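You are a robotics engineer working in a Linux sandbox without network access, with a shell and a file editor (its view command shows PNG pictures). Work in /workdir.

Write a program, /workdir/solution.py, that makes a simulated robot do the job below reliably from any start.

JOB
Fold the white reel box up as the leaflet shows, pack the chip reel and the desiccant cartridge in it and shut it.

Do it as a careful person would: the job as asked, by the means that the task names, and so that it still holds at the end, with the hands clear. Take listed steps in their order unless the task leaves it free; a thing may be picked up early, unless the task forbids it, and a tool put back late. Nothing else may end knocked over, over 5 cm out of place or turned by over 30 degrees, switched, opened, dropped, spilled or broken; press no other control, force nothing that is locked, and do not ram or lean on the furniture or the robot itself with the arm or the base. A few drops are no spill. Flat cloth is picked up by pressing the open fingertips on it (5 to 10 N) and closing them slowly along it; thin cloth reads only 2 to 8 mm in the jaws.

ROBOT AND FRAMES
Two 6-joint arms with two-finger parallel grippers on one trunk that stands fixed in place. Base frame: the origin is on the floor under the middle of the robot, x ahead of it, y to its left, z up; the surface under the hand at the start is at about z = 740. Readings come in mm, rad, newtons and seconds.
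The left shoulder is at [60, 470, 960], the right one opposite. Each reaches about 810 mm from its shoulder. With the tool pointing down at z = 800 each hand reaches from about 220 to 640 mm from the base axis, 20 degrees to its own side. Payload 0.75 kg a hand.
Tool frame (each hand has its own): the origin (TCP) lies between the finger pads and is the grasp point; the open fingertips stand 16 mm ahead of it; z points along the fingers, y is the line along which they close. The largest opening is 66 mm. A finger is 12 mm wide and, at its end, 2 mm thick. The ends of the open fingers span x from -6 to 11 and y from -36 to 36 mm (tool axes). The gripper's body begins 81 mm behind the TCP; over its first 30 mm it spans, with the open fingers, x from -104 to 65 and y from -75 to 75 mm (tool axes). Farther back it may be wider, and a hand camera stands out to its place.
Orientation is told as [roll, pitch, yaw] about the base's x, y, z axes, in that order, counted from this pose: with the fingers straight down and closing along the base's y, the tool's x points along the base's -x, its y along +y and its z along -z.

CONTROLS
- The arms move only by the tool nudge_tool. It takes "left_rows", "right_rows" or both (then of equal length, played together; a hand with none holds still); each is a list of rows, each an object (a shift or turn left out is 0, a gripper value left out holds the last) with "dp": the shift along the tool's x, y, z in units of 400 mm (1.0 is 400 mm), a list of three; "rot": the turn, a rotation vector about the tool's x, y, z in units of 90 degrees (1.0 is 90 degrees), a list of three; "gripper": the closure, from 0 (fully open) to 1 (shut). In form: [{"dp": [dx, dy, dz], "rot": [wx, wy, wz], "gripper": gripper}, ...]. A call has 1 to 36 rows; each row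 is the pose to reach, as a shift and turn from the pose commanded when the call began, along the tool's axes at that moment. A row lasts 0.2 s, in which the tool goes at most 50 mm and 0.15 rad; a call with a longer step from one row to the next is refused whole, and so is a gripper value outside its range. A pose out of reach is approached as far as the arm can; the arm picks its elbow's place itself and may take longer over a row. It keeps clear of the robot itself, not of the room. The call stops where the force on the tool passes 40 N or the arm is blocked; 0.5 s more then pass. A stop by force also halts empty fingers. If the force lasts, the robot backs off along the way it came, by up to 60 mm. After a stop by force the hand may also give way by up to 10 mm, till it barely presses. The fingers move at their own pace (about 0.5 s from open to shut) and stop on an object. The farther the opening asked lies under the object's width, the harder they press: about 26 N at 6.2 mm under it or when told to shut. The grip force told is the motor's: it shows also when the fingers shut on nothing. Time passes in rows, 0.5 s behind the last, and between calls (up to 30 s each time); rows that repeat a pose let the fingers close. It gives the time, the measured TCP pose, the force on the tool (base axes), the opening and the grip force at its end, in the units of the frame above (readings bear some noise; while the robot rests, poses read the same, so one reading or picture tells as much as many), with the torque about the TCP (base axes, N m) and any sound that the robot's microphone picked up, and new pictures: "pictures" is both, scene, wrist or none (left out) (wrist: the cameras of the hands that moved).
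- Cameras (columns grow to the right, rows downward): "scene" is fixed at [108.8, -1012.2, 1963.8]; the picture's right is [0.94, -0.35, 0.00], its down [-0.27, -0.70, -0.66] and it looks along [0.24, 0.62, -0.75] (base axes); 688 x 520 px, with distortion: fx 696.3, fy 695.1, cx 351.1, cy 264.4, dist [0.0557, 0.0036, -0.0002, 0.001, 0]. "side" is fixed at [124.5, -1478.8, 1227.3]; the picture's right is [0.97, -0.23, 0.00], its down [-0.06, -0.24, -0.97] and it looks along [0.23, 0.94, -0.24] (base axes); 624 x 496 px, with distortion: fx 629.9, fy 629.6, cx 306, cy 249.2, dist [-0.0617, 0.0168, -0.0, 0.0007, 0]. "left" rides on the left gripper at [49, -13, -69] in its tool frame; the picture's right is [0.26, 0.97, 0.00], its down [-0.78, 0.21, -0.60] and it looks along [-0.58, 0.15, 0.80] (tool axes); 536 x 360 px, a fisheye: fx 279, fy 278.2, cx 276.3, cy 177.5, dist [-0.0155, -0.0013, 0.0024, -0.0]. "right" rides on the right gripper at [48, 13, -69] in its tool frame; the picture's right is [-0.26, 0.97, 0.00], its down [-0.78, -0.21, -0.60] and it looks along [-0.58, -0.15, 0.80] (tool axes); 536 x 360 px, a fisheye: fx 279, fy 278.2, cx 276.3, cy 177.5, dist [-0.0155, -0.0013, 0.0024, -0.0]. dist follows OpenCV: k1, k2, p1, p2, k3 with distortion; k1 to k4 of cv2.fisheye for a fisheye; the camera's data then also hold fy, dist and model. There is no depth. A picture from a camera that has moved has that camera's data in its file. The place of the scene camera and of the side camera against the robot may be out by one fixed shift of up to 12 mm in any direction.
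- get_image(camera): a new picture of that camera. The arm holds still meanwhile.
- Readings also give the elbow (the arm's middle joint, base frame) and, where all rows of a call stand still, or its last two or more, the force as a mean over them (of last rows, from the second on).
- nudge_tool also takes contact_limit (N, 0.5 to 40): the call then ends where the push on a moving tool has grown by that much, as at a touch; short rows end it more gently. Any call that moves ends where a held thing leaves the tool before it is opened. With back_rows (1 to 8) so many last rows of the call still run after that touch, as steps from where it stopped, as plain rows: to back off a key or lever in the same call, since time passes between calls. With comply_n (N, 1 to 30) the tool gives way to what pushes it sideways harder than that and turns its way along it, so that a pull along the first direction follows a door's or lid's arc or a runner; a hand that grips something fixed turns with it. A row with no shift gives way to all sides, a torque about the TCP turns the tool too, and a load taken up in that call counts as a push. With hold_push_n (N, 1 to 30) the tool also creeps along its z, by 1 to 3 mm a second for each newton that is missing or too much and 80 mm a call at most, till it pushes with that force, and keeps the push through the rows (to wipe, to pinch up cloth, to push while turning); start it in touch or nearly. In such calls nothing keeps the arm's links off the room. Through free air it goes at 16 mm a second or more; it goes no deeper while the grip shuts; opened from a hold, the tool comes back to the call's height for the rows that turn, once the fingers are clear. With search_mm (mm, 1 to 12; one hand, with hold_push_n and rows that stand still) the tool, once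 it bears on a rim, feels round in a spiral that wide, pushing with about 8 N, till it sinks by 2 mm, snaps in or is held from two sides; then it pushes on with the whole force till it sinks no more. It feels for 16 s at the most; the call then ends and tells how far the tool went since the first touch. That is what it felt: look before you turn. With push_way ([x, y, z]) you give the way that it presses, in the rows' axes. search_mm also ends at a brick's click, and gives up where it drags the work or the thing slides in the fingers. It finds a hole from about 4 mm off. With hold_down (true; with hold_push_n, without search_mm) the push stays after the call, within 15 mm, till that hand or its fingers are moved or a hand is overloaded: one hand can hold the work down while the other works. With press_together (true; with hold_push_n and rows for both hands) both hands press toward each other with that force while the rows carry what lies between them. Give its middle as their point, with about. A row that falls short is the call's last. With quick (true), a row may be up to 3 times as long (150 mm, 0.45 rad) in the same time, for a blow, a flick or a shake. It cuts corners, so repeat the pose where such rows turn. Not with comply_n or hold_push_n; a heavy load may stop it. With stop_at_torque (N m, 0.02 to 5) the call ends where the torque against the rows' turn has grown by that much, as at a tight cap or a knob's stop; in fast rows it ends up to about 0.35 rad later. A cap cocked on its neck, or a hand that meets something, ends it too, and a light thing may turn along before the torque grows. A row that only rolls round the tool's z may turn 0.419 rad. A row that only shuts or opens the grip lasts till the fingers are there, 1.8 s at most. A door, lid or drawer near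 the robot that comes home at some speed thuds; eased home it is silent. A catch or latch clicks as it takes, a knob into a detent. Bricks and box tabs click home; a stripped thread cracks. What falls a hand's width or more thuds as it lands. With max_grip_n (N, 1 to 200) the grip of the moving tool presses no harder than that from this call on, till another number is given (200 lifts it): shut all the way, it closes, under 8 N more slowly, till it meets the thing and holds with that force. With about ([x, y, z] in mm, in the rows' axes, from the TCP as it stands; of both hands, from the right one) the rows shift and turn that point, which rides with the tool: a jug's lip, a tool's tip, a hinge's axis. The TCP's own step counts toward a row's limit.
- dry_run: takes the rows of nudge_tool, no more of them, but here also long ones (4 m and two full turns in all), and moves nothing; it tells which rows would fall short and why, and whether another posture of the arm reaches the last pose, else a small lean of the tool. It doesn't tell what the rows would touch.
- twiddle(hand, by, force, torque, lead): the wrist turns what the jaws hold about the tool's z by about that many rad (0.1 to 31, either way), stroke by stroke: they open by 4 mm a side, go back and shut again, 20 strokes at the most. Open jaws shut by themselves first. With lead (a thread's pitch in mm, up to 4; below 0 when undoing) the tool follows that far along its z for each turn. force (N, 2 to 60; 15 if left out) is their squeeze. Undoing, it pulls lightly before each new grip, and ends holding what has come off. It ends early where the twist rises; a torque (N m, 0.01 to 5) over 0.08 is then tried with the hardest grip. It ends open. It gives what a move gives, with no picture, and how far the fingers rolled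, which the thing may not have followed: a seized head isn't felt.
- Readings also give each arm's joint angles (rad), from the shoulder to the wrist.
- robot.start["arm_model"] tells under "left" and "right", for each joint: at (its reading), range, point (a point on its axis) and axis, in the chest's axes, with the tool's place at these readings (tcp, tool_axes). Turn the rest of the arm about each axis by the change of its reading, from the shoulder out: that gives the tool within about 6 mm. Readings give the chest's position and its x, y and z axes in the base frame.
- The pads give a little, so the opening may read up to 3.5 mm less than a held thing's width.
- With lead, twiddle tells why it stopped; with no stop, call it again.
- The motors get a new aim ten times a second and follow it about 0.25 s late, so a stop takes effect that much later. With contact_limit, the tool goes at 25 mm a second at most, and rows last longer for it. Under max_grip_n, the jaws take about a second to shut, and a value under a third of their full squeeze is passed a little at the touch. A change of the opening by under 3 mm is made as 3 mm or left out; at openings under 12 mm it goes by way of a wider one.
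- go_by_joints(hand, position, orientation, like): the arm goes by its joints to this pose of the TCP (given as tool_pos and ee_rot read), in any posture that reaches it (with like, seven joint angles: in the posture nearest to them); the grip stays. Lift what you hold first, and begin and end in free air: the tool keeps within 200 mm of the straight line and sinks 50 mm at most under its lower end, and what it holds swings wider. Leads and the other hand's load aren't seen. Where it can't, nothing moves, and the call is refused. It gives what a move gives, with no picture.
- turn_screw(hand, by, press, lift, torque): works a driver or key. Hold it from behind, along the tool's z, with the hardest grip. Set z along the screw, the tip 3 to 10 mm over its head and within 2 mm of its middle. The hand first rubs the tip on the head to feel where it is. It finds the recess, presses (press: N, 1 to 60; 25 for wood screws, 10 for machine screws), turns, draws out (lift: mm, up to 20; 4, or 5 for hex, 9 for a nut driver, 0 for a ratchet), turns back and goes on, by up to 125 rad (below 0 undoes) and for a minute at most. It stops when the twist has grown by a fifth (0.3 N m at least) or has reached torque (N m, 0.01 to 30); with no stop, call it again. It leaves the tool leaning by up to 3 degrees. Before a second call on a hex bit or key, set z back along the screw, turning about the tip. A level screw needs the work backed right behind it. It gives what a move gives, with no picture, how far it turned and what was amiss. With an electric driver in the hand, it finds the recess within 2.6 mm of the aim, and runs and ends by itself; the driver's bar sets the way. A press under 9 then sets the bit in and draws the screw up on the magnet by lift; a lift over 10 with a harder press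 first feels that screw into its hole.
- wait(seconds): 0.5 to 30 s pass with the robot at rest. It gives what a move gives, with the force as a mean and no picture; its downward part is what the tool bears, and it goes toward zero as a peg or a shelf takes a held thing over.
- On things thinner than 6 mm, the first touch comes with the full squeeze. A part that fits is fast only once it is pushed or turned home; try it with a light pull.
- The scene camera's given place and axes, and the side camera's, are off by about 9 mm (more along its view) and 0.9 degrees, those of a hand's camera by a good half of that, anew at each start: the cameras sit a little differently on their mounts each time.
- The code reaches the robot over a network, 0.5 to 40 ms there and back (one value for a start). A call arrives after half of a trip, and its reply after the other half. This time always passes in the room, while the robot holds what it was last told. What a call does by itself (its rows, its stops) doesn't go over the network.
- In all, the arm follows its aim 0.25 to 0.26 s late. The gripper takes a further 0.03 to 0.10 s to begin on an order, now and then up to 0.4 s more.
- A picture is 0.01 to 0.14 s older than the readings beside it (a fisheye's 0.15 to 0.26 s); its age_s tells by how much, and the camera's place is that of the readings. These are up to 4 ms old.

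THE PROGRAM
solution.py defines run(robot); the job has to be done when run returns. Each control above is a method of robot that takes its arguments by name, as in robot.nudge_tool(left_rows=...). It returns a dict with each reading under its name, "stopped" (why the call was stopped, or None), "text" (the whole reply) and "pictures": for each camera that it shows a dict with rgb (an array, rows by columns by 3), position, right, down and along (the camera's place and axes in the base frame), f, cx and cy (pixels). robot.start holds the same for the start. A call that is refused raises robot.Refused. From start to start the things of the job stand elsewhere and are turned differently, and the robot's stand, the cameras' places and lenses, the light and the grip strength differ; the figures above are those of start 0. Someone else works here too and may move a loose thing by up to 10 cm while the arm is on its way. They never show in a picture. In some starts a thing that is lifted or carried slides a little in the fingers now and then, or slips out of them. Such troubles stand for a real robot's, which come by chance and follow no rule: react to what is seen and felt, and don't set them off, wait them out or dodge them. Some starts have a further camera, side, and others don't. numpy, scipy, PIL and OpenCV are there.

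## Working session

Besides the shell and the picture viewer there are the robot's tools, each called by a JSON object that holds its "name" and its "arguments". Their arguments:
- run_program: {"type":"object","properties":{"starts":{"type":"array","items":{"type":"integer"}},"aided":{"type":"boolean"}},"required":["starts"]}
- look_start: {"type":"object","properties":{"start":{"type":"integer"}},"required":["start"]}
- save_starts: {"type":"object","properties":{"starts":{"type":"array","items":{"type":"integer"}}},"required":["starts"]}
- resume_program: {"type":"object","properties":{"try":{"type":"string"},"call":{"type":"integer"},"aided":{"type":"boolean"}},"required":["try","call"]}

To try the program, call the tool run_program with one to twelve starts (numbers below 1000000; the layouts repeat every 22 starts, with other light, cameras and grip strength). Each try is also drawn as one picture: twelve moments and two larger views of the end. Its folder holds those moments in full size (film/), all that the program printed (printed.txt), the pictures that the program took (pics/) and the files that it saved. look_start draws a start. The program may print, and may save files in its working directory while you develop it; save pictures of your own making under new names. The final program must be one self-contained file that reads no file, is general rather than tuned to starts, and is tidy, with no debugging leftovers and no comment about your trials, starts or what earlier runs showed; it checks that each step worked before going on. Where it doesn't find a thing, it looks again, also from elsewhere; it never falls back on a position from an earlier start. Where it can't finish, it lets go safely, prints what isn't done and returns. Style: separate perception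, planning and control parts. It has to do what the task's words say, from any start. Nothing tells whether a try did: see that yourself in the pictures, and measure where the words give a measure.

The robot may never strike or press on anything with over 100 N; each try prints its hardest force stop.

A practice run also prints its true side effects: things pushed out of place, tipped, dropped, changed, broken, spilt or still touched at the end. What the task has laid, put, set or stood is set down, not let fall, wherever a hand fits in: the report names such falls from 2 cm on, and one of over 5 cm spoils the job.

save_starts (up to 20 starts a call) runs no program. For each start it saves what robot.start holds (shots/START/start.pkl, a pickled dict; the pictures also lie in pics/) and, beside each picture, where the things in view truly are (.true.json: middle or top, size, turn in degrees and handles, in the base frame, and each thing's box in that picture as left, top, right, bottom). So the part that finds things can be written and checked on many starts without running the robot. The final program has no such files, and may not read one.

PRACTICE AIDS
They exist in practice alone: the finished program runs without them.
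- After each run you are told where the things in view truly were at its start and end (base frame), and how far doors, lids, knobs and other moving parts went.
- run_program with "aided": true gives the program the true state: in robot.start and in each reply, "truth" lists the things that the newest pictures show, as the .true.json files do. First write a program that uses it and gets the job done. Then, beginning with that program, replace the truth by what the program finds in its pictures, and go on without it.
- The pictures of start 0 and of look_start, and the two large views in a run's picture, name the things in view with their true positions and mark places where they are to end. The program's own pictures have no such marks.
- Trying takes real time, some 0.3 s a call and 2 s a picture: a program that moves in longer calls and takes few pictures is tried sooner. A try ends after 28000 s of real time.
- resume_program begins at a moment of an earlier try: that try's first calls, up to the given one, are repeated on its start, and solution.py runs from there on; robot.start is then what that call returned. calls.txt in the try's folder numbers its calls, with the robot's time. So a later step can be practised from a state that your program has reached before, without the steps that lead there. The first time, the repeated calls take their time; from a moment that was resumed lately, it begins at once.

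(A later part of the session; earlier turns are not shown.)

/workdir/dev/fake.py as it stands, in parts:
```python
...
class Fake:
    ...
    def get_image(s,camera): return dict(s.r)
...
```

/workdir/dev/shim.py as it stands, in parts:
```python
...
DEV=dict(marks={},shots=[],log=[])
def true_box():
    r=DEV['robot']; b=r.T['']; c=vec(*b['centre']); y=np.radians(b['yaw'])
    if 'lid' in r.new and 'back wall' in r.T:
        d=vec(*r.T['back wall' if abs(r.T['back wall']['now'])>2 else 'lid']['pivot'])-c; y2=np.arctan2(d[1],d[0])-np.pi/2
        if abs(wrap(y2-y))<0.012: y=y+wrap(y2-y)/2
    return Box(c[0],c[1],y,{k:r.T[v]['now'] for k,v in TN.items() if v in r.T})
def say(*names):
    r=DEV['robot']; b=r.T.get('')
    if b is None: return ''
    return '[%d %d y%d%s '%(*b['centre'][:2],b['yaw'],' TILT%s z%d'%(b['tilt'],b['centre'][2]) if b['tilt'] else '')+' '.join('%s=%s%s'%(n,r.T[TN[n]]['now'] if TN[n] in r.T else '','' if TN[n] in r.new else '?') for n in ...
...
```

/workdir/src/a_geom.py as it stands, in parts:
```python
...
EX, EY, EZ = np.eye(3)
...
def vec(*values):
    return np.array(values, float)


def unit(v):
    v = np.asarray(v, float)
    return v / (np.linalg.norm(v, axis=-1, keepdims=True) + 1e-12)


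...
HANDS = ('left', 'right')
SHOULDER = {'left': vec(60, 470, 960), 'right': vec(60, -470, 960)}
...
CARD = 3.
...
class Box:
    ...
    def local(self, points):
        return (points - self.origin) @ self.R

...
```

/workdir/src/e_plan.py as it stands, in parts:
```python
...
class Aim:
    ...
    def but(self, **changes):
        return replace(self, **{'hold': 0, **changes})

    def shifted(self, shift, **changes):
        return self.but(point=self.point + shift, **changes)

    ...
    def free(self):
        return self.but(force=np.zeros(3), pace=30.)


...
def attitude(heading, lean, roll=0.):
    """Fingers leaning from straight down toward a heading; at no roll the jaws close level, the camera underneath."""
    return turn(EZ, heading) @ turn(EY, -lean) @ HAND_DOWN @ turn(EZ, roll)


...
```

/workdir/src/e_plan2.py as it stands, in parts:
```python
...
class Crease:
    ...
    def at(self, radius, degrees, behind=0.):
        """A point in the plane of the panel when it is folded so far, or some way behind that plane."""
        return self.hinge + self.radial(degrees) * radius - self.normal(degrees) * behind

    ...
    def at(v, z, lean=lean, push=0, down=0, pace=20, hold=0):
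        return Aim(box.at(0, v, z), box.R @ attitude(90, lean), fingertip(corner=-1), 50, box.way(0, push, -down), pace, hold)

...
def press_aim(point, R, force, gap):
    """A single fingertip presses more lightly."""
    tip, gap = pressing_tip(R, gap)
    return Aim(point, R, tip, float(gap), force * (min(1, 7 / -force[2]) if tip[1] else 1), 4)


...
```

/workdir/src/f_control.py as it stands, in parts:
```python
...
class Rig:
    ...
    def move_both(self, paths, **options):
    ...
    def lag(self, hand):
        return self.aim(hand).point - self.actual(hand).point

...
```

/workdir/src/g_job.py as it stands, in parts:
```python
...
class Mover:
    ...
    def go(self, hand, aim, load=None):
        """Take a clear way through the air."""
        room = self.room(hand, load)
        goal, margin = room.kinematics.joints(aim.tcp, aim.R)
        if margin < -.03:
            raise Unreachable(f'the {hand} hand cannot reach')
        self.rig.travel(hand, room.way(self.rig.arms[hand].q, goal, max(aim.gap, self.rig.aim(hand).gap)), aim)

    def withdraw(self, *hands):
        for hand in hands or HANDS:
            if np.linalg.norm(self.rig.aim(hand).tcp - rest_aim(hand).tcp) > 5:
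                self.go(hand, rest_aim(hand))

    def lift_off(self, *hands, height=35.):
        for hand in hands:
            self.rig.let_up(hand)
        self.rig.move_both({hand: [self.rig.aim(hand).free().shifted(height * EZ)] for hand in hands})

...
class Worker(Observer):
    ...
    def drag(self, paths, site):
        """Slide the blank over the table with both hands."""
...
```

View /workdir/runs/091_start18/film.png

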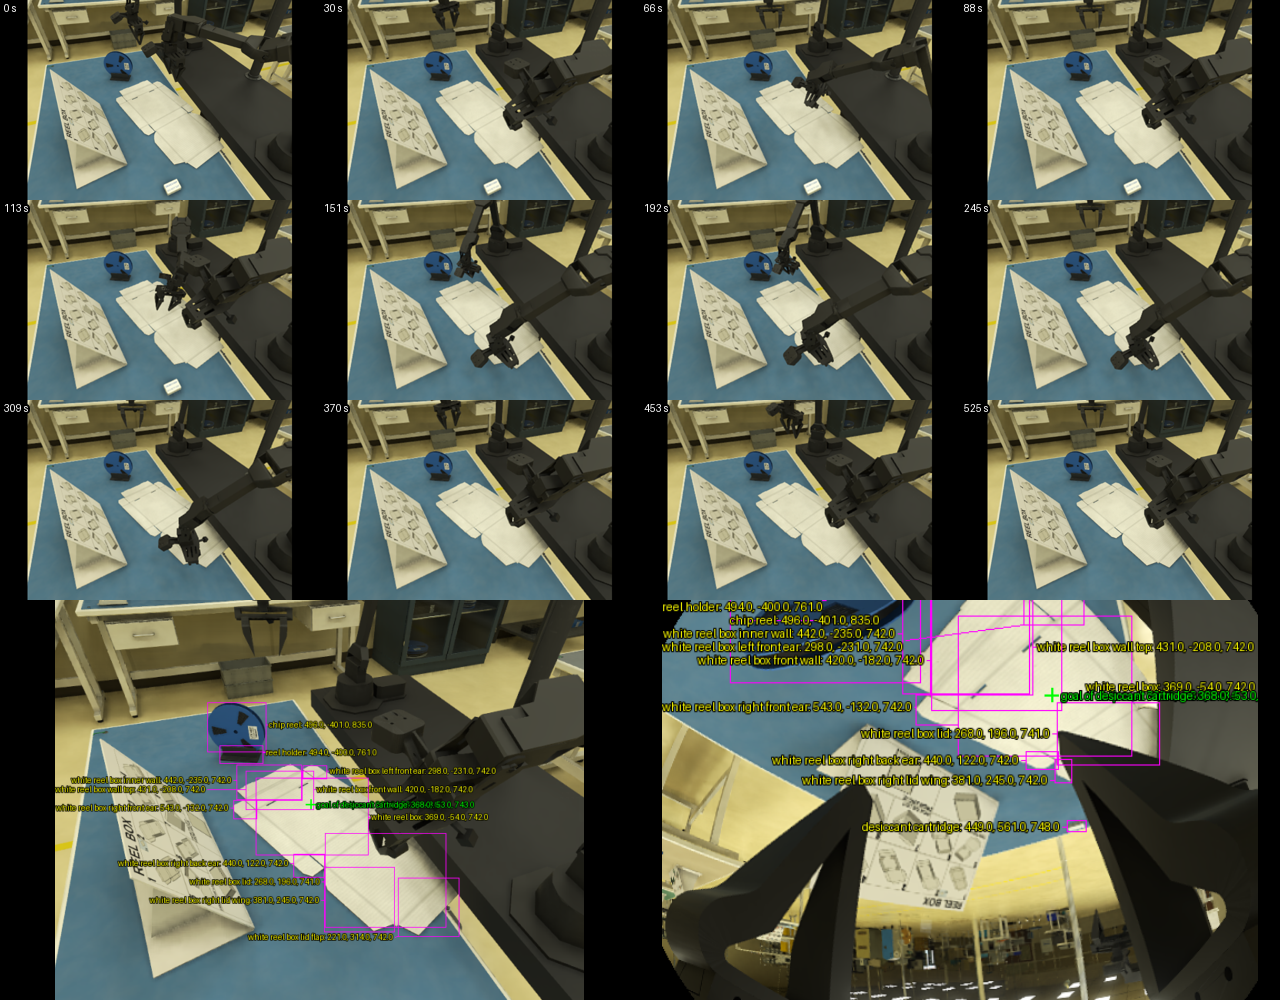

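```bash
cd /workdir && cat dev/dragan.py | head -5 | cut -c1-200; ls runs | head -30 | tr '\n' ' '; cat > dev/t2.py <<'EOF'
def trial(robot,job):
    DEV['job']=job; rig=job.rig; box=job.box
    for shift,spots in ((vec(40,0,0),{'left':(60,270),'right':(0,-150)}),(vec(0,50,0),{'left':(60,270),'right':(0,-150)})):
        box=true_box() if 'moved' in DEV else box; DEV['moved']=1; A={}
        for h,sp in spots.items():
            p=box.at(*sp,CARD); d=p-SHOULDER[h]; R=attitude(np.degrees(np.arctan2(d[1],d[0])),8); A[h]=press_aim(p,R,-4*EZ,20)
            job.go(h,A[h].free().shifted(35*EZ))
        rig.move_both({h:[a.free().shifted(6*EZ),a.but(hold=1)] for h,a in A.items()})
        def show():
            robot.get_image(camera='scene'); print(say(),*((rig.lag(h).round(),np.round(rig.reading[h+'_ft_force'])) for h in HANDS),file=open('peek.txt','a'))
        show()
        for k in (.33,.66,1):
            rig.move_both({h:[a.shifted(k*shift,pace=5,force=a.force+2*unit(shift))] for h,a in A.items()}); show()
        job.lift_off(*HANDS); job.withdraw(); robot.get_image(camera='scene')
EOF
dev/mk "free whole t2" 091_start18 67
```

```text
exec(open('/workdir/dev/lib.py').read())
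for run in sys.argv[1:]:
  run=run.replace('_','_start'); S,L=pickle.load(open(f'runs/{run}/rec.pkl','rb'))
  for n,rest in re.findall(r'#(\d+) t\d+ drag (.*)',open(f'runs/{run}/log.txt').read())[:5]:
    n=int(n); a=[s for s in S if s['n']<=n+3][-1]; b=[s for s in S if s['n']>n+3][0]; A,B=(Box(*s['true'][0][:2],s['true'][1]) for s in(a,b)); print(run,n,rest,A.site*vec(1,1,57.3),B.site*vec(1,1,57.3
003_start0 004_start0 005_start0 006_start4 007_start18 007_start4 008_start4 009_start4 010_start4 011_start4 012_start4 013_start21 014_start4 015_start4 016_start21 017_start21 018_start21 019_start4 020_start11 020_start4 021_start21 022_start19 022_start21 022_start6 023_start12 023_start15 024_start12 025_start17 025_start4 026_start12 call 67
```

{"name": "resume_program", "arguments": {"try": "091_start18", "call": 67, "aided": true}}

```text
start 18: the program ran to its end; ended at 174 s after 28 calls; force stops 0; side effects: none; picture: runs/094_start18/film.png
truly, at the start (base frame, mm): white reel box middle [375.0, -74.0, 741.0], turned 16.0 degrees; chip reel middle [496.0, -401.0, 835.0], turned -27.0 degrees; white reel box inside top [375.0, -72.0, 743.0], turned 16.0 degrees; desiccant cartridge middle [462.0, 386.0, 748.0], turned -176.0 degrees; white reel box back wall middle [338.0, 58.0, 741.0], turned to -0.0 degrees (shut 90.0, open 0.0); white reel box inner wall middle [429.0, -261.0, 741.0], turned to 0.0 degrees (shut 90.0, open 0.0); white reel box wall top middle [421.0, -233.0, 741.0], turned to -0.0 degrees (shut 90.0, open 0.0); white reel box front wall middle [413.0, -206.0, 741.0], turned to -0.0 degrees (shut 90.0, open 0.0); white reel box lid middle [301.0, 185.0, 741.0], turned to 0.0 degrees (shut 90.0, open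 0.0); white reel box right back ear middle [465.0, 94.0, 741.0], turned to 0.0 degrees (shut 90.0, open 0.0); white reel box left front ear middle [286.0, -242.0, 741.0], turned to 0.0 degrees (shut 90.0, open 0.0); white reel box left back ear middle [211.0, 22.0, 741.0], turned to 0.0 degrees (shut 90.0, open 0.0); white reel box right lid wing middle [418.0, 222.0, 741.0], turned to 0.0 degrees (shut 90.0, open 0.0); reel holder middle [494.0, -400.0, 761.0], turned -117.0 degrees; white reel box left lid wing middle [183.0, 155.0, 741.0], turned to 0.0 degrees (shut 90.0, open 0.0); white reel box right front ear middle [540.0, -169.0, 741.0], turned to -0.0 degrees (shut 90.0, open 0.0)
truly, at the end (base frame, mm): white reel box middle [382.0, -67.0, 742.0], turned 16.0 degrees; chip reel middle [496.0, -401.0, 835.0], turned -27.0 degrees; white reel box inside top [382.0, -66.0, 743.0], turned 16.0 degrees; desiccant cartridge middle [449.0, 561.0, 748.0], turned -180.0 degrees; reel holder middle [494.0, -400.0, 761.0], turned -117.0 degrees; white reel box inner wall middle [437.0, -254.0, 742.0], turned to -0.0 degrees (shut 90.0, open 0.0); white reel box lid flap middle [270.0, 313.0, 742.0], turned to 0.0 degrees (shut 90.0, open 0.0); white reel box right lid wing middle [423.0, 229.0, 742.0], turned to 0.1 degrees (shut 90.0, open 0.0); white reel box wall top middle [429.0, -227.0, 742.0], turned to 0.1 degrees (shut 90.0, open 0.0); white reel box left front ear middle [295.0, -236.0, 742.0], turned to 0.0 degrees (shut 90.0, open 0.0); white reel box front wall middle [421.0, -199.0, 741.0], turned to -0.0 degrees (shut 90.0, open 0.0); white reel box lid middle [306.0, 191.0, 741.0], turned to 0.0 degrees (shut 90.0, open 0.0); white reel box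 right front ear middle [548.0, -162.0, 742.0], turned to 0.0 degrees (shut 90.0, open 0.0); white reel box right back ear middle [470.0, 101.0, 742.0], turned to 0.0 degrees (shut 90.0, open 0.0); white reel box left lid wing middle [188.0, 160.0, 742.0], turned to 0.0 degrees (shut 90.0, open 0.0)
truly, parts that move: white reel box back wall turns from 90 (shut) to 0 (open) degrees: -0 at the start, -0 to -0 on the way, -0 at the end; white reel box inner wall turns from 90 (shut) to 0 (open) degrees: 0 at the start, 0 to 0 on the way, -0 at the end; white reel box wall top turns from 90 (shut) to 0 (open) degrees: -0 at the start, -0 to 0.2 on the way, 0.1 at the end; white reel box front wall turns from 90 (shut) to 0 (open) degrees: -0 at the start, -0 to -0 on the way, -0 at the end; white reel box lid turns from 90 (shut) to 0 (open) degrees: 0 at the start, 0 to 0 on the way, 0 at the end; white reel box right back ear turns from 90 (shut) to 0 (open) degrees: 0 at the start, 0 to 0 on the way, 0 at the end; white reel box left front ear turns from 90 (shut) to 0 (open) degrees: 0 at the start, 0 to 0 on the way, 0 at the end; white reel box left back ear turns from 90 (shut) to 0 (open) degrees: 0 at the start, 0 to 0 on the way, 0 at the end
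```

```bash
cd /workdir && dev/pk | sed 's/array//g'
```

```text
[375 -74 y16 ] (([3., -0., 0]), ([-3., 2., 15])) (([1., 2., -0]), ([-6., -5., 13]))
[377 -74 y16 ] (([5., 2., -0]), ([-10., 5., 13])) (([4., -0., -0]), ([-12., -6., 12]))
[380 -74 y16 ] (([3., 3., 0]), ([-10., 5., 9])) (([3., -3., -1]), ([-13., -5., 11]))
[381 -74 y16 ] (([3., 3., 0]), ([-10., 4., 10])) (([3., -4., -0]), ([-12., -5., 10]))
[381 -74 y16 ] (([2., -3., 0]), ([-2., 4., 16])) (([3., 1., -0]), ([-0., -0., 12]))
[382 -72 y16 ] (([3., -2., -0]), ([4., -6., -2])) (([-2., 5., -1]), ([-6., -8., 8]))
[382 -70 y16 ] (([2., 0., -0]), ([4., -7., -1])) (([-4., 6., -0]), ([-7., -10., 10]))
[382 -67 y16 ] (([2., -1., 0]), ([5., -6., -1])) (([-5., 7., -0]), ([-7., -10., 10]))
```

```bash
cd /workdir && cat > dev/t2.py <<'EOF'
PUSH=1.
def trial(robot,job):
    DEV['job']=job; rig=job.rig; box=job.box
    site=vec(*SITE[:2],np.radians(SITE[2])); ease,paths=job.planner.drag(box,site)
    def show():
        robot.get_image(camera='scene'); print(say(),*((rig.lag(h).round(),np.round(rig.reading[h+'_ft_force'])) for h in HANDS),file=open('peek.txt','a'))
    strokes = {hand: np.linalg.norm(path[-1].point - path[0].point) + 1 for hand, path in paths.items()}
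    for hand, path in paths.items():
        print(hand,box.local(path[0].point).round(),path[0].R[:,2].round(2),path[0].R[:,1].round(2),path[0].tip,file=open('peek.txt','a'))
        job.go(hand, path[0].free().shifted(35 * EZ))
    rig.move_both({hand: [path[0].free().shifted(6 * EZ), path[0].but(force=-1 * EZ, hold=1)] for hand, path in paths.items()}); show()
    for k in range(1,5):
        rig.move_both({hand: [path[k].but(pace=6 * strokes[hand] / max(strokes.values()),force=path[k].force*vec(1,1,1/3))] for hand, path in paths.items()},hold_push_n=PUSH); show()
    print(rig.reading['text'][-300:])
EOF
echo "SITE=(410,115,9)" > dev/site.py; dev/mk "free whole site t2" 091_start4 65
```

```text
call 65
```

{"name": "resume_program", "arguments": {"try": "091_start4", "call": 65, "aided": true}}

```text
start 4: the program ran to its end; ended at 147 s after 12 calls; force stops 0; side effects: ship box roll is still touched; ship box flap is still touched; ship box left front ear is still touched; picture: runs/095_start4/film.png
truly, at the start (base frame, mm): white reel box middle [366.0, -94.0, 741.0], turned -5.0 degrees; chip reel middle [580.0, -347.0, 835.0], turned 1.0 degrees; white reel box inside top [367.0, -92.0, 743.0], turned -5.0 degrees; desiccant cartridge middle [557.0, 426.0, 748.0], turned -124.0 degrees; white reel box lid middle [390.0, 174.0, 741.0], turned to 0.0 degrees (shut 90.0, open 0.0); white reel box back wall middle [378.0, 43.0, 741.0], turned to -0.0 degrees (shut 90.0, open 0.0); white reel box right lid wing middle [512.0, 167.0, 741.0], turned to 0.0 degrees (shut 90.0, open 0.0); white reel box left lid wing middle [268.0, 188.0, 741.0], turned to 0.0 degrees (shut 90.0, open 0.0); white reel box lid flap middle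 [401.0, 301.0, 741.0], turned to 0.0 degrees (shut 90.0, open 0.0); white reel box right back ear middle [510.0, 31.0, 741.0], turned to 0.0 degrees (shut 90.0, open 0.0); white reel box left back ear middle [247.0, 54.0, 741.0], turned to 0.0 degrees (shut 90.0, open 0.0); white reel box right side middle [498.0, -105.0, 741.0], turned to 0.0 degrees (shut 90.0, open 0.0); white reel box left side middle [235.0, -83.0, 741.0], turned to 0.0 degrees (shut 90.0, open 0.0); box leaflet middle [707.0, 17.0, 873.0], turned -90.0 degrees; white reel box front wall middle [355.0, -231.0, 741.0], turned to -0.0 degrees (shut 90.0, open 0.0)
truly, at the end (base frame, mm): white reel box middle [421.0, 94.0, 742.0], turned 6.0 degrees; chip reel middle [580.0, -347.0, 835.0], turned 1.0 degrees; white reel box inside top [420.0, 96.0, 743.0], turned 6.0 degrees; desiccant cartridge middle [575.0, 543.0, 748.0], turned -179.0 degrees; white reel box left front ear middle [304.0, -57.0, 742.0], turned to -0.0 degrees (shut 90.0, open 0.0); white reel box lid flap middle [378.0, 489.0, 741.0], turned to -0.0 degrees (shut 90.0, open 0.0); white reel box wall top middle [438.0, -71.0, 742.0], turned to 0.0 degrees (shut 90.0, open 0.0); white reel box inner wall middle [441.0, -99.0, 742.0], turned to 0.0 degrees (shut 90.0, open 0.0); white reel box front wall middle [435.0, -42.0, 742.0], turned to -0.0 degrees (shut 90.0, open 0.0); white reel box right lid wing middle [513.0, 378.0, 742.0], turned to 0.0 degrees (shut 90.0, open 0.0); white reel box lid middle [392.0, 362.0, 742.0], turned to -0.0 degrees (shut 90.0, open 0.0); white reel box left side middle [289.0, 80.0, 742.0], turned to 0.0 degrees (shut 90.0, open 0.0); white reel box right front ear middle [567.0, -28.0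, 742.0], turned to -0.0 degrees (shut 90.0, open 0.0); white reel box left lid wing middle [270.0, 352.0, 742.0], turned to 0.0 degrees (shut 90.0, open 0.0); white reel box right back ear middle [537.0, 244.0, 742.0], turned to 0.0 degrees (shut 90.0, open 0.0); white reel box back wall middle [406.0, 231.0, 742.0], turned to -0.0 degrees (shut 90.0, open 0.0)
truly, parts that move: white reel box lid turns from 90 (shut) to 0 (open) degrees: 0 at the start, 0 to 0 on the way, -0 at the end; white reel box back wall turns from 90 (shut) to 0 (open) degrees: -0 at the start, -0 to -0 on the way, -0 at the end; white reel box right lid wing turns from 90 (shut) to 0 (open) degrees: 0 at the start, 0 to 0 on the way, 0 at the end; white reel box left lid wing turns from 90 (shut) to 0 (open) degrees: 0 at the start, 0 to 0 on the way, 0 at the end; white reel box lid flap turns from 90 (shut) to 0 (open) degrees: 0 at the start, 0 to 0 on the way, -0 at the end; white reel box right back ear turns from 90 (shut) to 0 (open) degrees: 0 at the start, 0 to 0 on the way, 0 at the end; white reel box left back ear turns from 90 (shut) to 0 (open) degrees: 0 at the start, 0 to 0 on the way, 0 at the end; white reel box right side turns from 90 (shut) to 0 (open) degrees: 0 at the start, 0 to 0 on the way, 0 at the end
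0.099, 1.237, 0.466]
right_elbow: [224.1, -258.0, 1107.0]
left joints allow a turn about the tool's z of: [0.873, -5.236]
right joints allow a turn about the tool's z of: [2.443, -3.491]
chest position: [-0.2, -0.3, 959.9]
chest axes: [[1.0, 0.0, 0.0002], [0.0, 1.0, 0.0003], [-0.0002, -0.0003, 1.0]]
```

```bash
cd /workdir && dev/pk | sed 's/array//g'; grep -A25 "hold_push" $(ls -d runs/* | tail -1)/texts.txt | grep -v "^left_\|^right_\|^chest" | head -12 | cut -c1-400
```

```text
left [108 378 0] [-0.1 -0.3 -1 ] [1 -0.2 0 ] [8.7 0 16 ]
right [-114 -180 0] [-0.2 -0.1 -1 ] [-0.4 0.9 0 ] [-1.7 0 16 ]
[366 -94 y-5 ] (([-1., 0., -0]), ([-1., 0., 5])) (([1., 2., -1]), ([-2., -4., 12]))
[378 -57 y-4 ] (([-6., 3., -1]), ([11., -4., 1])) (([-2., -1., -1]), ([-4., -7., 3]))
[393 -10 y-1 ] (([-11., 6., -1]), ([11., -3., 7])) (([-3., 3., -1]), ([-7., -11., 5]))
[407 41 y3 ] (([-10., 6., -2]), ([5., -2., 5])) (([-4., 5., -0]), ([-7., -12., 4]))
[421 94 y6 ] (([-10., 3., -3]), ([9., -1., 6])) (([-6., 5., 0]), ([-9., -16., 7]))
#70 nudge_tool {'left_rows': 11, 'right_rows': 11, 'hold_push_n': 1.0}
clock: 138.8
left joints allow a turn about the tool's z of: [1.222, -4.712]
right joints allow a turn about the tool's z of: [2.618, -3.316]
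#71 get_image {'camera': 'scene'}
taken
#72 nudge_tool {'left_rows': 11, 'right_rows': 11, 'hold_push_n': 1.0}
clock: 141.6
left joints allow a turn about the tool's z of: [1.047, -4.887]
right joints allow a turn about the tool's z of: [2.618, -3.316]
#73 get_image {'camera': 'scene'}
taken
```

```bash
cd /workdir && sed -n '157,439p' src/b_vision.py; cat dev/replay.py dev/lib.py
```

```text
def _edge_table():
    """Rows of u, v, outward normal, panel and kind: cut edges, bends at creases, and dark lines on the card."""
    rows = []

    def add(a, b, name, kind, spacing):
        a, b = vec(*a), vec(*b)
        length = np.linalg.norm(b - a)
        if length < 6:
            return
        count, normal = int(length / spacing), vec(b[1] - a[1], a[0] - b[0]) / length
        kin = [PANELS[k][3] for k in NAMES if name == PANELS[k][0] or k == PANELS[name][0]]
        for point in a + np.outer((np.arange(count) + .5) / count, b - a):
            joined = kind == CUT and any(inside(outline, point + .5 * normal) for outline in kin)
            rows.append((*point, *normal, NAMES.index(name), BEND if joined else kind))

    for name, (_, _, _, outline) in PANELS.items():
        for a, b in zip(outline, outline[1:] + outline[:1]):
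            add(a, b, name, CUT, 5)
    scores = [((-100, WALL_V), (100, WALL_V), 'base'), ((-34, -WALL_V), (34, -WALL_V), 'base'),
              ((-96, LID_V), (96, LID_V), 'back'), ((-94, FLAP_V), (94, FLAP_V), 'lid')]
    for s in (1, -1):
        scores += [((s * SIDE_U, -100), (s * SIDE_U, 100), 'base'), ((s * 44, -105.7), (s * 74, -105.7), 'base'),
                   ((s * WING_U, 176), (s * WING_U, 362), 'lid')]
    for a, b, name in scores:
        add(a, b, name, SCORE, 6)
    return np.array(rows)


EDGE_TABLE = _edge_table()


def card_in_the_way(box, eye, points, own):
    """For each line of sight: whether another panel lies before the point, and whether one lies on it at all."""
    before, anywhere = np.zeros(len(points), bool), np.zeros(len(points), bool)
    for k, name in enumerate(NAMES):
        R, t = box.frames[name]
        start = (eye - t) @ R
        sight = (points - t) @ R - start
        share = (CARD * (start[2] > CARD / 2) - start[2]) / np.where(abs(sight[:, 2]) < 1e-6, 1e-6, sight[:, 2])
        hit = (share > 0) & (own != k) & inside(PANELS[name][3], start[:2] + sight[:, :2] * share[:, None])
        anywhere |= hit
        before |= hit & ((1 - share) * np.linalg.norm(sight, axis=1) > 2)
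    return before, anywhere


class Edges:
    """The edge points of some panels that a camera can see. A cut edge that faces it shows as a dark rim."""

    def __init__(self, box, camera, panels=np.ones(len(NAMES), bool)):
        table = EDGE_TABLE[panels[EDGE_TABLE[:, 4].astype(int)]]
        panel, kind = table[:, 4].astype(int), table[:, 5].astype(int)
        flat, normal = np.c_[table[:, :2], np.full(len(table), CARD / 2)], np.c_[table[:, 2:4], np.zeros(len(table))]
        points = box.place(flat, panel)
        outwards, faces = (box.place(flat + way, panel) - points for way in (normal, EZ))
        tangents, sight = np.cross(faces, outwards), camera.p - points
        scale = camera.f[0] / np.linalg.norm(sight, axis=1)
        rim, face = unit(np.c_[(sight * outwards).sum(1), (sight * faces).sum(1)]).T
        across = np.sign(face + 1e-9)[:, None] * (face[:, None] * outwards - rim[:, None] * faces)
        kind = np.where((kind == CUT) & (rim > .6) & (CARD * scale * rim > 1) & (points[:, 2] > TABLE + 12), RIM, kind)
        points = points + faces * (np.sign(face) * (kind != RIM) * CARD / 2)[:, None]
        hidden = card_in_the_way(box, camera.p, points, panel)[0]
        backed = card_in_the_way(box, camera.p, points + across * (2 + 2 / scale)[:, None], panel)[1]
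        by_bend = np.zeros(len(table), bool)
        for axis, centre in (box.hinges[name] for name in HINGES if abs(box.angles[name]) > 12):
            by_bend |= ((points - centre) ** 2).sum(1) - ((points - centre) @ axis) ** 2 < 81
        usable = np.select([kind == SCORE, kind == RIM], [~by_bend & (scale * face > .45), True],
                           (abs(face) > .12) & (~backed | (kind == CUT) & (CARD * scale * rim > .8)))
        keep = usable & ~hidden & camera.sees(points)
        self.panel, self.kind, self.backed, self.points, self.tangents = (part[keep] for part in (panel, kind, backed, points, tangents))
        self.uv, self.normals = image_normals(camera, self.points, self.tangents, across[keep])
        self.gradient = np.einsum('ni,nij->nj', self.normals, camera.gradient(self.points))
        self.scale = np.linalg.norm(self.gradient, axis=1)
        self.width = self.scale * np.choose(kind, [CARD * rim.clip(0), CARD / 2 * rim.clip(0), 3 * face, CARD / 2 * rim])[keep]

    def measure(self, tones, reach):
        """Offsets in pixels to the edges in the picture, how distinct each is, and whether the robot hides it."""
        steps = np.arange(-reach, reach + .1, .5)
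        line = self.uv[:, None] + self.normals[:, None] * steps[:, None]
        along = (self.normals @ [[0, 1], [-1, 0]] * self.scale[:, None])[:, None]

        def tone(image, *offsets):
            return np.mean([sample(image, line + (self.normals * np.reshape(offset, (-1, 1)))[:, None] + along * t)
                            for offset in offsets for t in (-2.2, 0, 2.2)], 0)

        width, kind = self.width, self.kind[:, None]
        middle, left, right = tone(tones.blue, -.4 * width, .4 * width), tone(tones.blue, -width - 1.3), tone(tones.blue, width + 1.3)
        darker, bluer = tone(tones.pale, -1) - tone(tones.pale, 1), tone(tones.warm, width - .7) - tone(tones.warm, width + 1.3)
        before_other = (tone(tones.card, -2) > -.3) & (tone(tones.warm, width + 3) > 0)
        outline = np.maximum(bluer - .1, .7 * np.hypot(darker, bluer.clip(max=0)) * before_other) * ~self.backed[:, None]
        response = np.where(kind == SCORE, 5 * ((left + right) / 2 - middle) * (abs(left - right) < .1) * (reach <= 7),
                            np.maximum(np.where(kind == RIM, np.minimum(left, right) - middle, darker), outline))
        response[sample(tones.robot, line) > .1] = 0
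        offsets, strength = peaks(response, steps)
        covered = sample(tones.robot, self.uv) > .1
        return offsets, strength * ~covered, covered


# ======================================================================================================
# Perception: one estimate of the arms' errors, the scene camera's error, and the state of the box
# ======================================================================================================

@dataclass
class Shot:
    """A picture; from a hand it has its camera in tool axes, and the joint readings."""
    source: str
    camera: Camera
    q: np.ndarray = None

    def __post_init__(self):
        self.tones = Tones(self.camera.rgb)


@dataclass
class Fit:
    """How well the model of the box lies on a picture."""
    matched: np.ndarray

    def share(self):
        return self.count() / (len(self.matched) + 2)

    def count(self):
        return int(self.matched.sum())


class Estimate:
    """A Kalman filter whose measurements are the edges of the box in pictures."""
    ARM = {'left': slice(0, 11), 'right': slice(11, 22)}
    SCENE, PLACE, ANGLES, JITTER = slice(22, 28), slice(28, 31), slice(31, 45), slice(45, 51)
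    JITTER_SPREAD = vec(.6, .6, .8, .003, .003, .003)

    def __init__(self):
        self.x = np.r_[Kinematics.USUAL, Kinematics.USUAL, np.zeros(29)]
        self.P = np.diag(np.r_[Kinematics.SPREAD, Kinematics.SPREAD, 8, 8, 8, .012, .012, .012, 12, 12, .03,
                               np.full(len(HINGES), .1), self.JITTER_SPREAD] ** 2)

    def kinematics(self, hand, x=None):
        return Kinematics(hand, (self.x if x is None else x)[self.ARM[hand]])

    def box(self, x=None):
        x = self.x if x is None else x
        return Box(*x[self.PLACE], dict(zip(HINGES, x[self.ANGLES])))

    def _reset(self, index, value, spread):
        self.P[index, :] = self.P[:, index] = 0
        self.x[index], self.P[index, index] = value, spread ** 2

    def expect_place(self, x, y, yaw, spread, yaw_spread):
        for i, value, s in zip(range(51)[self.PLACE], (x, y, yaw), (spread, spread, yaw_spread)):
            self._reset(i, value, s)

    def loosen_place(self, spread, yaw_spread):
        self.P[self.PLACE, self.PLACE] += np.diag(vec(spread, spread, yaw_spread) ** 2)

    def expect_angle(self, name, value, spread):
        self._reset(self.ANGLES.start + HINGES.index(name), value, spread)

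    def expect(self, angles):
        for name, (value, spread) in angles.items():
            self.expect_angle(name, value, spread)

    def loosen_angle(self, name, spread):
        i = self.ANGLES.start + HINGES.index(name)
        self.P[i, i] += spread ** 2

    def angle_spread(self, name):
        i = self.ANGLES.start + HINGES.index(name)
        return np.sqrt(self.P[i, i])

    def camera(self, shot, x=None):
        """The camera of a shot in the base frame, and the twists by which the state moves it."""
        x = self.x if x is None else x
        twists = np.zeros((51, 6))
        if shot.q is None:
            part, camera, pivot = self.SCENE, shot.camera, shot.camera.p
        else:
            arm = self.kinematics(shot.source, x)
            pivot, R = arm.pose(shot.q)
            part, camera = self.JITTER, shot.camera.moved(R, pivot)
            twists[self.ARM[shot.source]] = arm.twists(shot.q)
        twists[part] = [slide(a) for a in np.eye(3)] + [twist(a, pivot) for a in np.eye(3)]
        return camera.nudged(x[part], pivot), twists

    def _sensitivity(self, box, twists, points, panel, gradient):
        """Change of some pixel coordinates of points on the box with each entry of the state."""
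        twists = -twists
        twists[self.PLACE] = slide(EX), slide(EY), twist(EZ, box.origin)
        twists[self.ANGLES] = [np.radians(twist(*box.hinges[name])) for name in HINGES]
        J = np.c_[np.cross(points, gradient), gradient] @ twists.T
        J[:, self.ANGLES] *= CARRIES[panel]
        return J

    def _search(self, shot, panels):
        """The likely state that puts the outline of some panels best on the border between card and mat."""
        box, (camera, twists) = self.box(), self.camera(shot)
        edges = Edges(box, camera, panels)
        chosen = np.flatnonzero((edges.kind < SCORE) & ~edges.backed)[::2]
        if len(chosen) < 10:
            return self.x, 0.
        points, uv, normals = edges.points[chosen], edges.uv[chosen], edges.normals[chosen]
        gradient = camera.gradient(points)
        J = np.stack([self._sensitivity(box, twists, points, edges.panel[chosen], gradient[:, i]) for i in (0, 1)], 1)
        root = np.linalg.cholesky(self.P + 1e-12 * np.eye(51))
        _, gains, modes = np.linalg.svd(J.reshape(-1, 51) @ root, full_matrices=False)
        doubt = gains[0] / np.sqrt(len(chosen))
        if doubt < 2.5:
            return self.x, doubt
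        modes = root @ modes[:8].T
        motion, rng = J @ modes, np.random.default_rng(0)
        mean, spread = np.zeros(8), 1.3 * np.eye(8)
        for width in np.geomspace(max(doubt / 3, 2), 1.5, 5):
            trials = mean + rng.standard_normal((1500, 8)) @ spread
            moved = uv + np.einsum('nik,tk->tni', motion, trials)
            card, step = blur(shot.tones.card, width), normals * 1.5 * width
            merit = (sample(card, moved - step) - sample(card, moved + step)).sum(1) - (trials ** 2).sum(1)
            best = trials[np.argsort(-merit)[:40]]
            mean, spread = best[:10].mean(0), 1.2 * np.linalg.cholesky(np.cov(best.T) + 1e-5 * np.eye(8)).T
        return self.x + modes @ mean, doubt

    def _scan(self, shot, x, name):
        """The angle of a hinge, if the picture tells it beyond doubt."""
        box, camera, spread = self.box(x), self.camera(shot, x)[0], self.angle_spread(name)
        changes = np.arange(-3 * spread - 3, 3 * spread + 3, 1.5)
        merit = -(changes / spread) ** 2 / 3
        for i, change in enumerate(changes):
            edges = Edges(box.folded({name: box.angles[name] + change}), camera, CARRIES[:, HINGES.index(name)])
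            _, strength, covered = edges.measure(shot.tones, 1.5)
            merit[i] += (np.clip(strength / .25, 0, 1) - .35) @ (~covered * np.where(edges.panel == NAMES.index(name), 1, .6))
        best = changes[np.argmax(merit)]
        rivals = merit[abs(changes - best) > 9]
        return box.angles[name] + best if merit.max() > max(rivals.max(initial=0), 0) + 2 else None

    def _refine(self, shot, x, panels, reaches):
        prior = np.linalg.inv(self.P)
        for reach in reaches:
            box, (camera, twists) = self.box(x), self.camera(shot, x)
            edges = Edges(box, camera, panels)
            offsets, strength, covered = edges.measure(shot.tones, reach)
            J = self._sensitivity(box, twists, edges.points, edges.panel, edges.gradient)
            found, softness = strength > .13, edges.scale * vec(.4, 1.5, .7, .5)[edges.kind]
            trust = found / (1.5 + 4 * softness ** 2)
            tolerance = max(reach / 5, .7) + softness
            step = np.zeros(51)
            for _ in range(6):
                weight = trust / (1 + ((offsets - J @ step) / tolerance) ** 2) ** 2
                information = J.T @ (J * weight[:, None]) + prior
                step = np.linalg.solve(information, J.T @ (weight * offsets) - prior @ (x - self.x))
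            x = x + step
        matched = found & (abs(offsets - J @ step) < 1.2 + softness)
        counted = ~covered & (edges.kind != SCORE)
        return x, np.linalg.inv(information), Fit(matched[counted])

    def fit(self, shot):
        """The state and covariance that a shot gives, and how well they fit it. Panels whose angles are
        in doubt count only after a scan has found them."""
        self.x[self.JITTER] = self.P[self.JITTER, :] = self.P[:, self.JITTER] = 0
        self.P[self.JITTER, self.JITTER] = np.diag(self.JITTER_SPREAD ** 2)
        loose = np.array([self.angle_spread(name) > 3.2 for name in HINGES])
        x, doubt = self._search(shot, ~CARRIES[:, loose].any(1))
        x = self._refine(shot, x, ~CARRIES[:, loose].any(1), (12, 8, 6, 4) if doubt > 2.5 and shot.q is not None else (6, 4))[0]
        for i in np.flatnonzero(loose):
            angle = self._scan(shot, x, HINGES[i]) if (CARRIES[i + 1] & loose).sum() == 1 else None
            if angle is not None:
                x[self.ANGLES.start + i], loose[i] = angle, False
        return self._refine(shot, x, ~CARRIES[:, loose].any(1), (3, 3))

    def update(self, shot, share=.55, count=18):
        """Take a shot in if the model fits it."""
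        x, P, fit = self.fit(shot)
        if fit.share() < share or fit.count() < count:
            return None
        self.x, self.P = x, (P + P.T) / 2
        return fit

    def decide(self, shot, cases):
        """Expect the one among some shapes of the box that fits a shot best."""
        def merit(case):
            trial = copy.deepcopy(self)
            trial.expect(case)
            return (trial.fit(shot)[2].matched - .6).sum()

        self.expect(max(cases, key=merit))


# usage: replay.py RUN... : refit each hand shot from its recorded prior
import os; os.environ['OMP_NUM_THREADS']=os.environ['OPENBLAS_NUM_THREADS']='1'
exec(open('/workdir/dev/lib.py').read())
from multiprocessing import Pool
def one(run):
    run=run.replace('_','_start'); used={int(m) for m in re.findall(r'[lr](\d+):',open(f'/workdir/runs/{run}/log.txt').read())}; S=load_rec(run,used); R=[]
    for i in sorted(used):
        s=S[i]; est=s['est']; o,yaw,A=s['true']
        for n in HINGES:
            if 'ear' in n and A[n]>88: est.expect_angle(n,90,1)
        x,P,f=est.fit(s['shot']); b=est.box(x); R.append((i,f.share(),f.count(),*(b.origin-o)[:2],np.degrees(wrap(b.yaw-yaw))))
    R=np.array(R); R[:,3:]-=np.median(R[:,3:],0); bad=(R[:,1]<.6)|(R[:,2]<25)|(abs(R[:,3:])>[3,3,1.5]).any(1)
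    return '%s n%d share %.2f sd %s\n  '%(run,len(R),R[:,1].mean(),R[~bad,3:].std(0).round(2))+' '.join('%d:%.2f/%d(%.0f,%.0f,%.0f)'%tuple(r) for r in R[bad])
if __name__=='__main__':
    for o in Pool(2).imap(one,sys.argv[1:]): print(o)
import pickle,json,time,sys,glob,os
for f in sorted(glob.glob('/workdir/src/[a-y]_*.py')): exec(compile(open(f).read(),f,'exec'))
np.set_printoptions(precision=1,suppress=True,linewidth=200)
def load_start(s):
    d=pickle.load(open(f'/workdir/shots/{s}/start.pkl','rb')); T={}
    for c in d['pictures']:
        for t in json.load(open(f'/workdir/shots/{s}/pics/000_{c}.true.json'))['things']: T[t['name']]=t
    return d,T
def overlay(est,shot,scale=1.5,x=None):
    cam,_=est.camera(shot,x); e=Edges(est.box(x),cam); off,found,cov=e.measure(shot.tones,3); found=found>.13; im=cv2.resize(cam.rgb[...,::-1],None,fx=scale,fy=scale)
    for p,o,f,c in zip(e.uv,off,found,cov): cv2.circle(im,tuple(int(v) for v in (p+.5)*scale),1+int(scale>1.6),(128,128,128) if c else (0,200,0) if f and abs(o)<1.5 else (0,0,255) if f else (255,0,255),-1)
    return im
def sheet(ims,cols,name='a'):
    H=max(i.shape[0] for i in ims); W=max(i.shape[1] for i in ims); S=np.zeros((H*-(-len(ims)//cols),W*cols,3),np.uint8)
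    for k,i in enumerate(ims): S[k//cols*H:k//cols*H+i.shape[0],k%cols*W:k%cols*W+i.shape[1]]=i
    cv2.imwrite(f'/workdir/v/{name}.png',S)
def load_rec(run,only=None):
    S,L=pickle.load(open(f'/workdir/runs/{run}/rec.pkl','rb')); out=[]
    for i,s in enumerate(S):
        if only is not None and i not in only: out.append(s); continue
        cam=object.__new__(Camera); cam.__dict__.update(s['cam']); cam.rgb=cv2.imdecode(s['cam']['rgb'],1)
        est=Estimate(); est.x,est.P=s['x'].copy(),s['P'].copy(); s['est']=est; s['shot']=Shot(s['source'],cam,s['q']); out.append(s)
    return out
```

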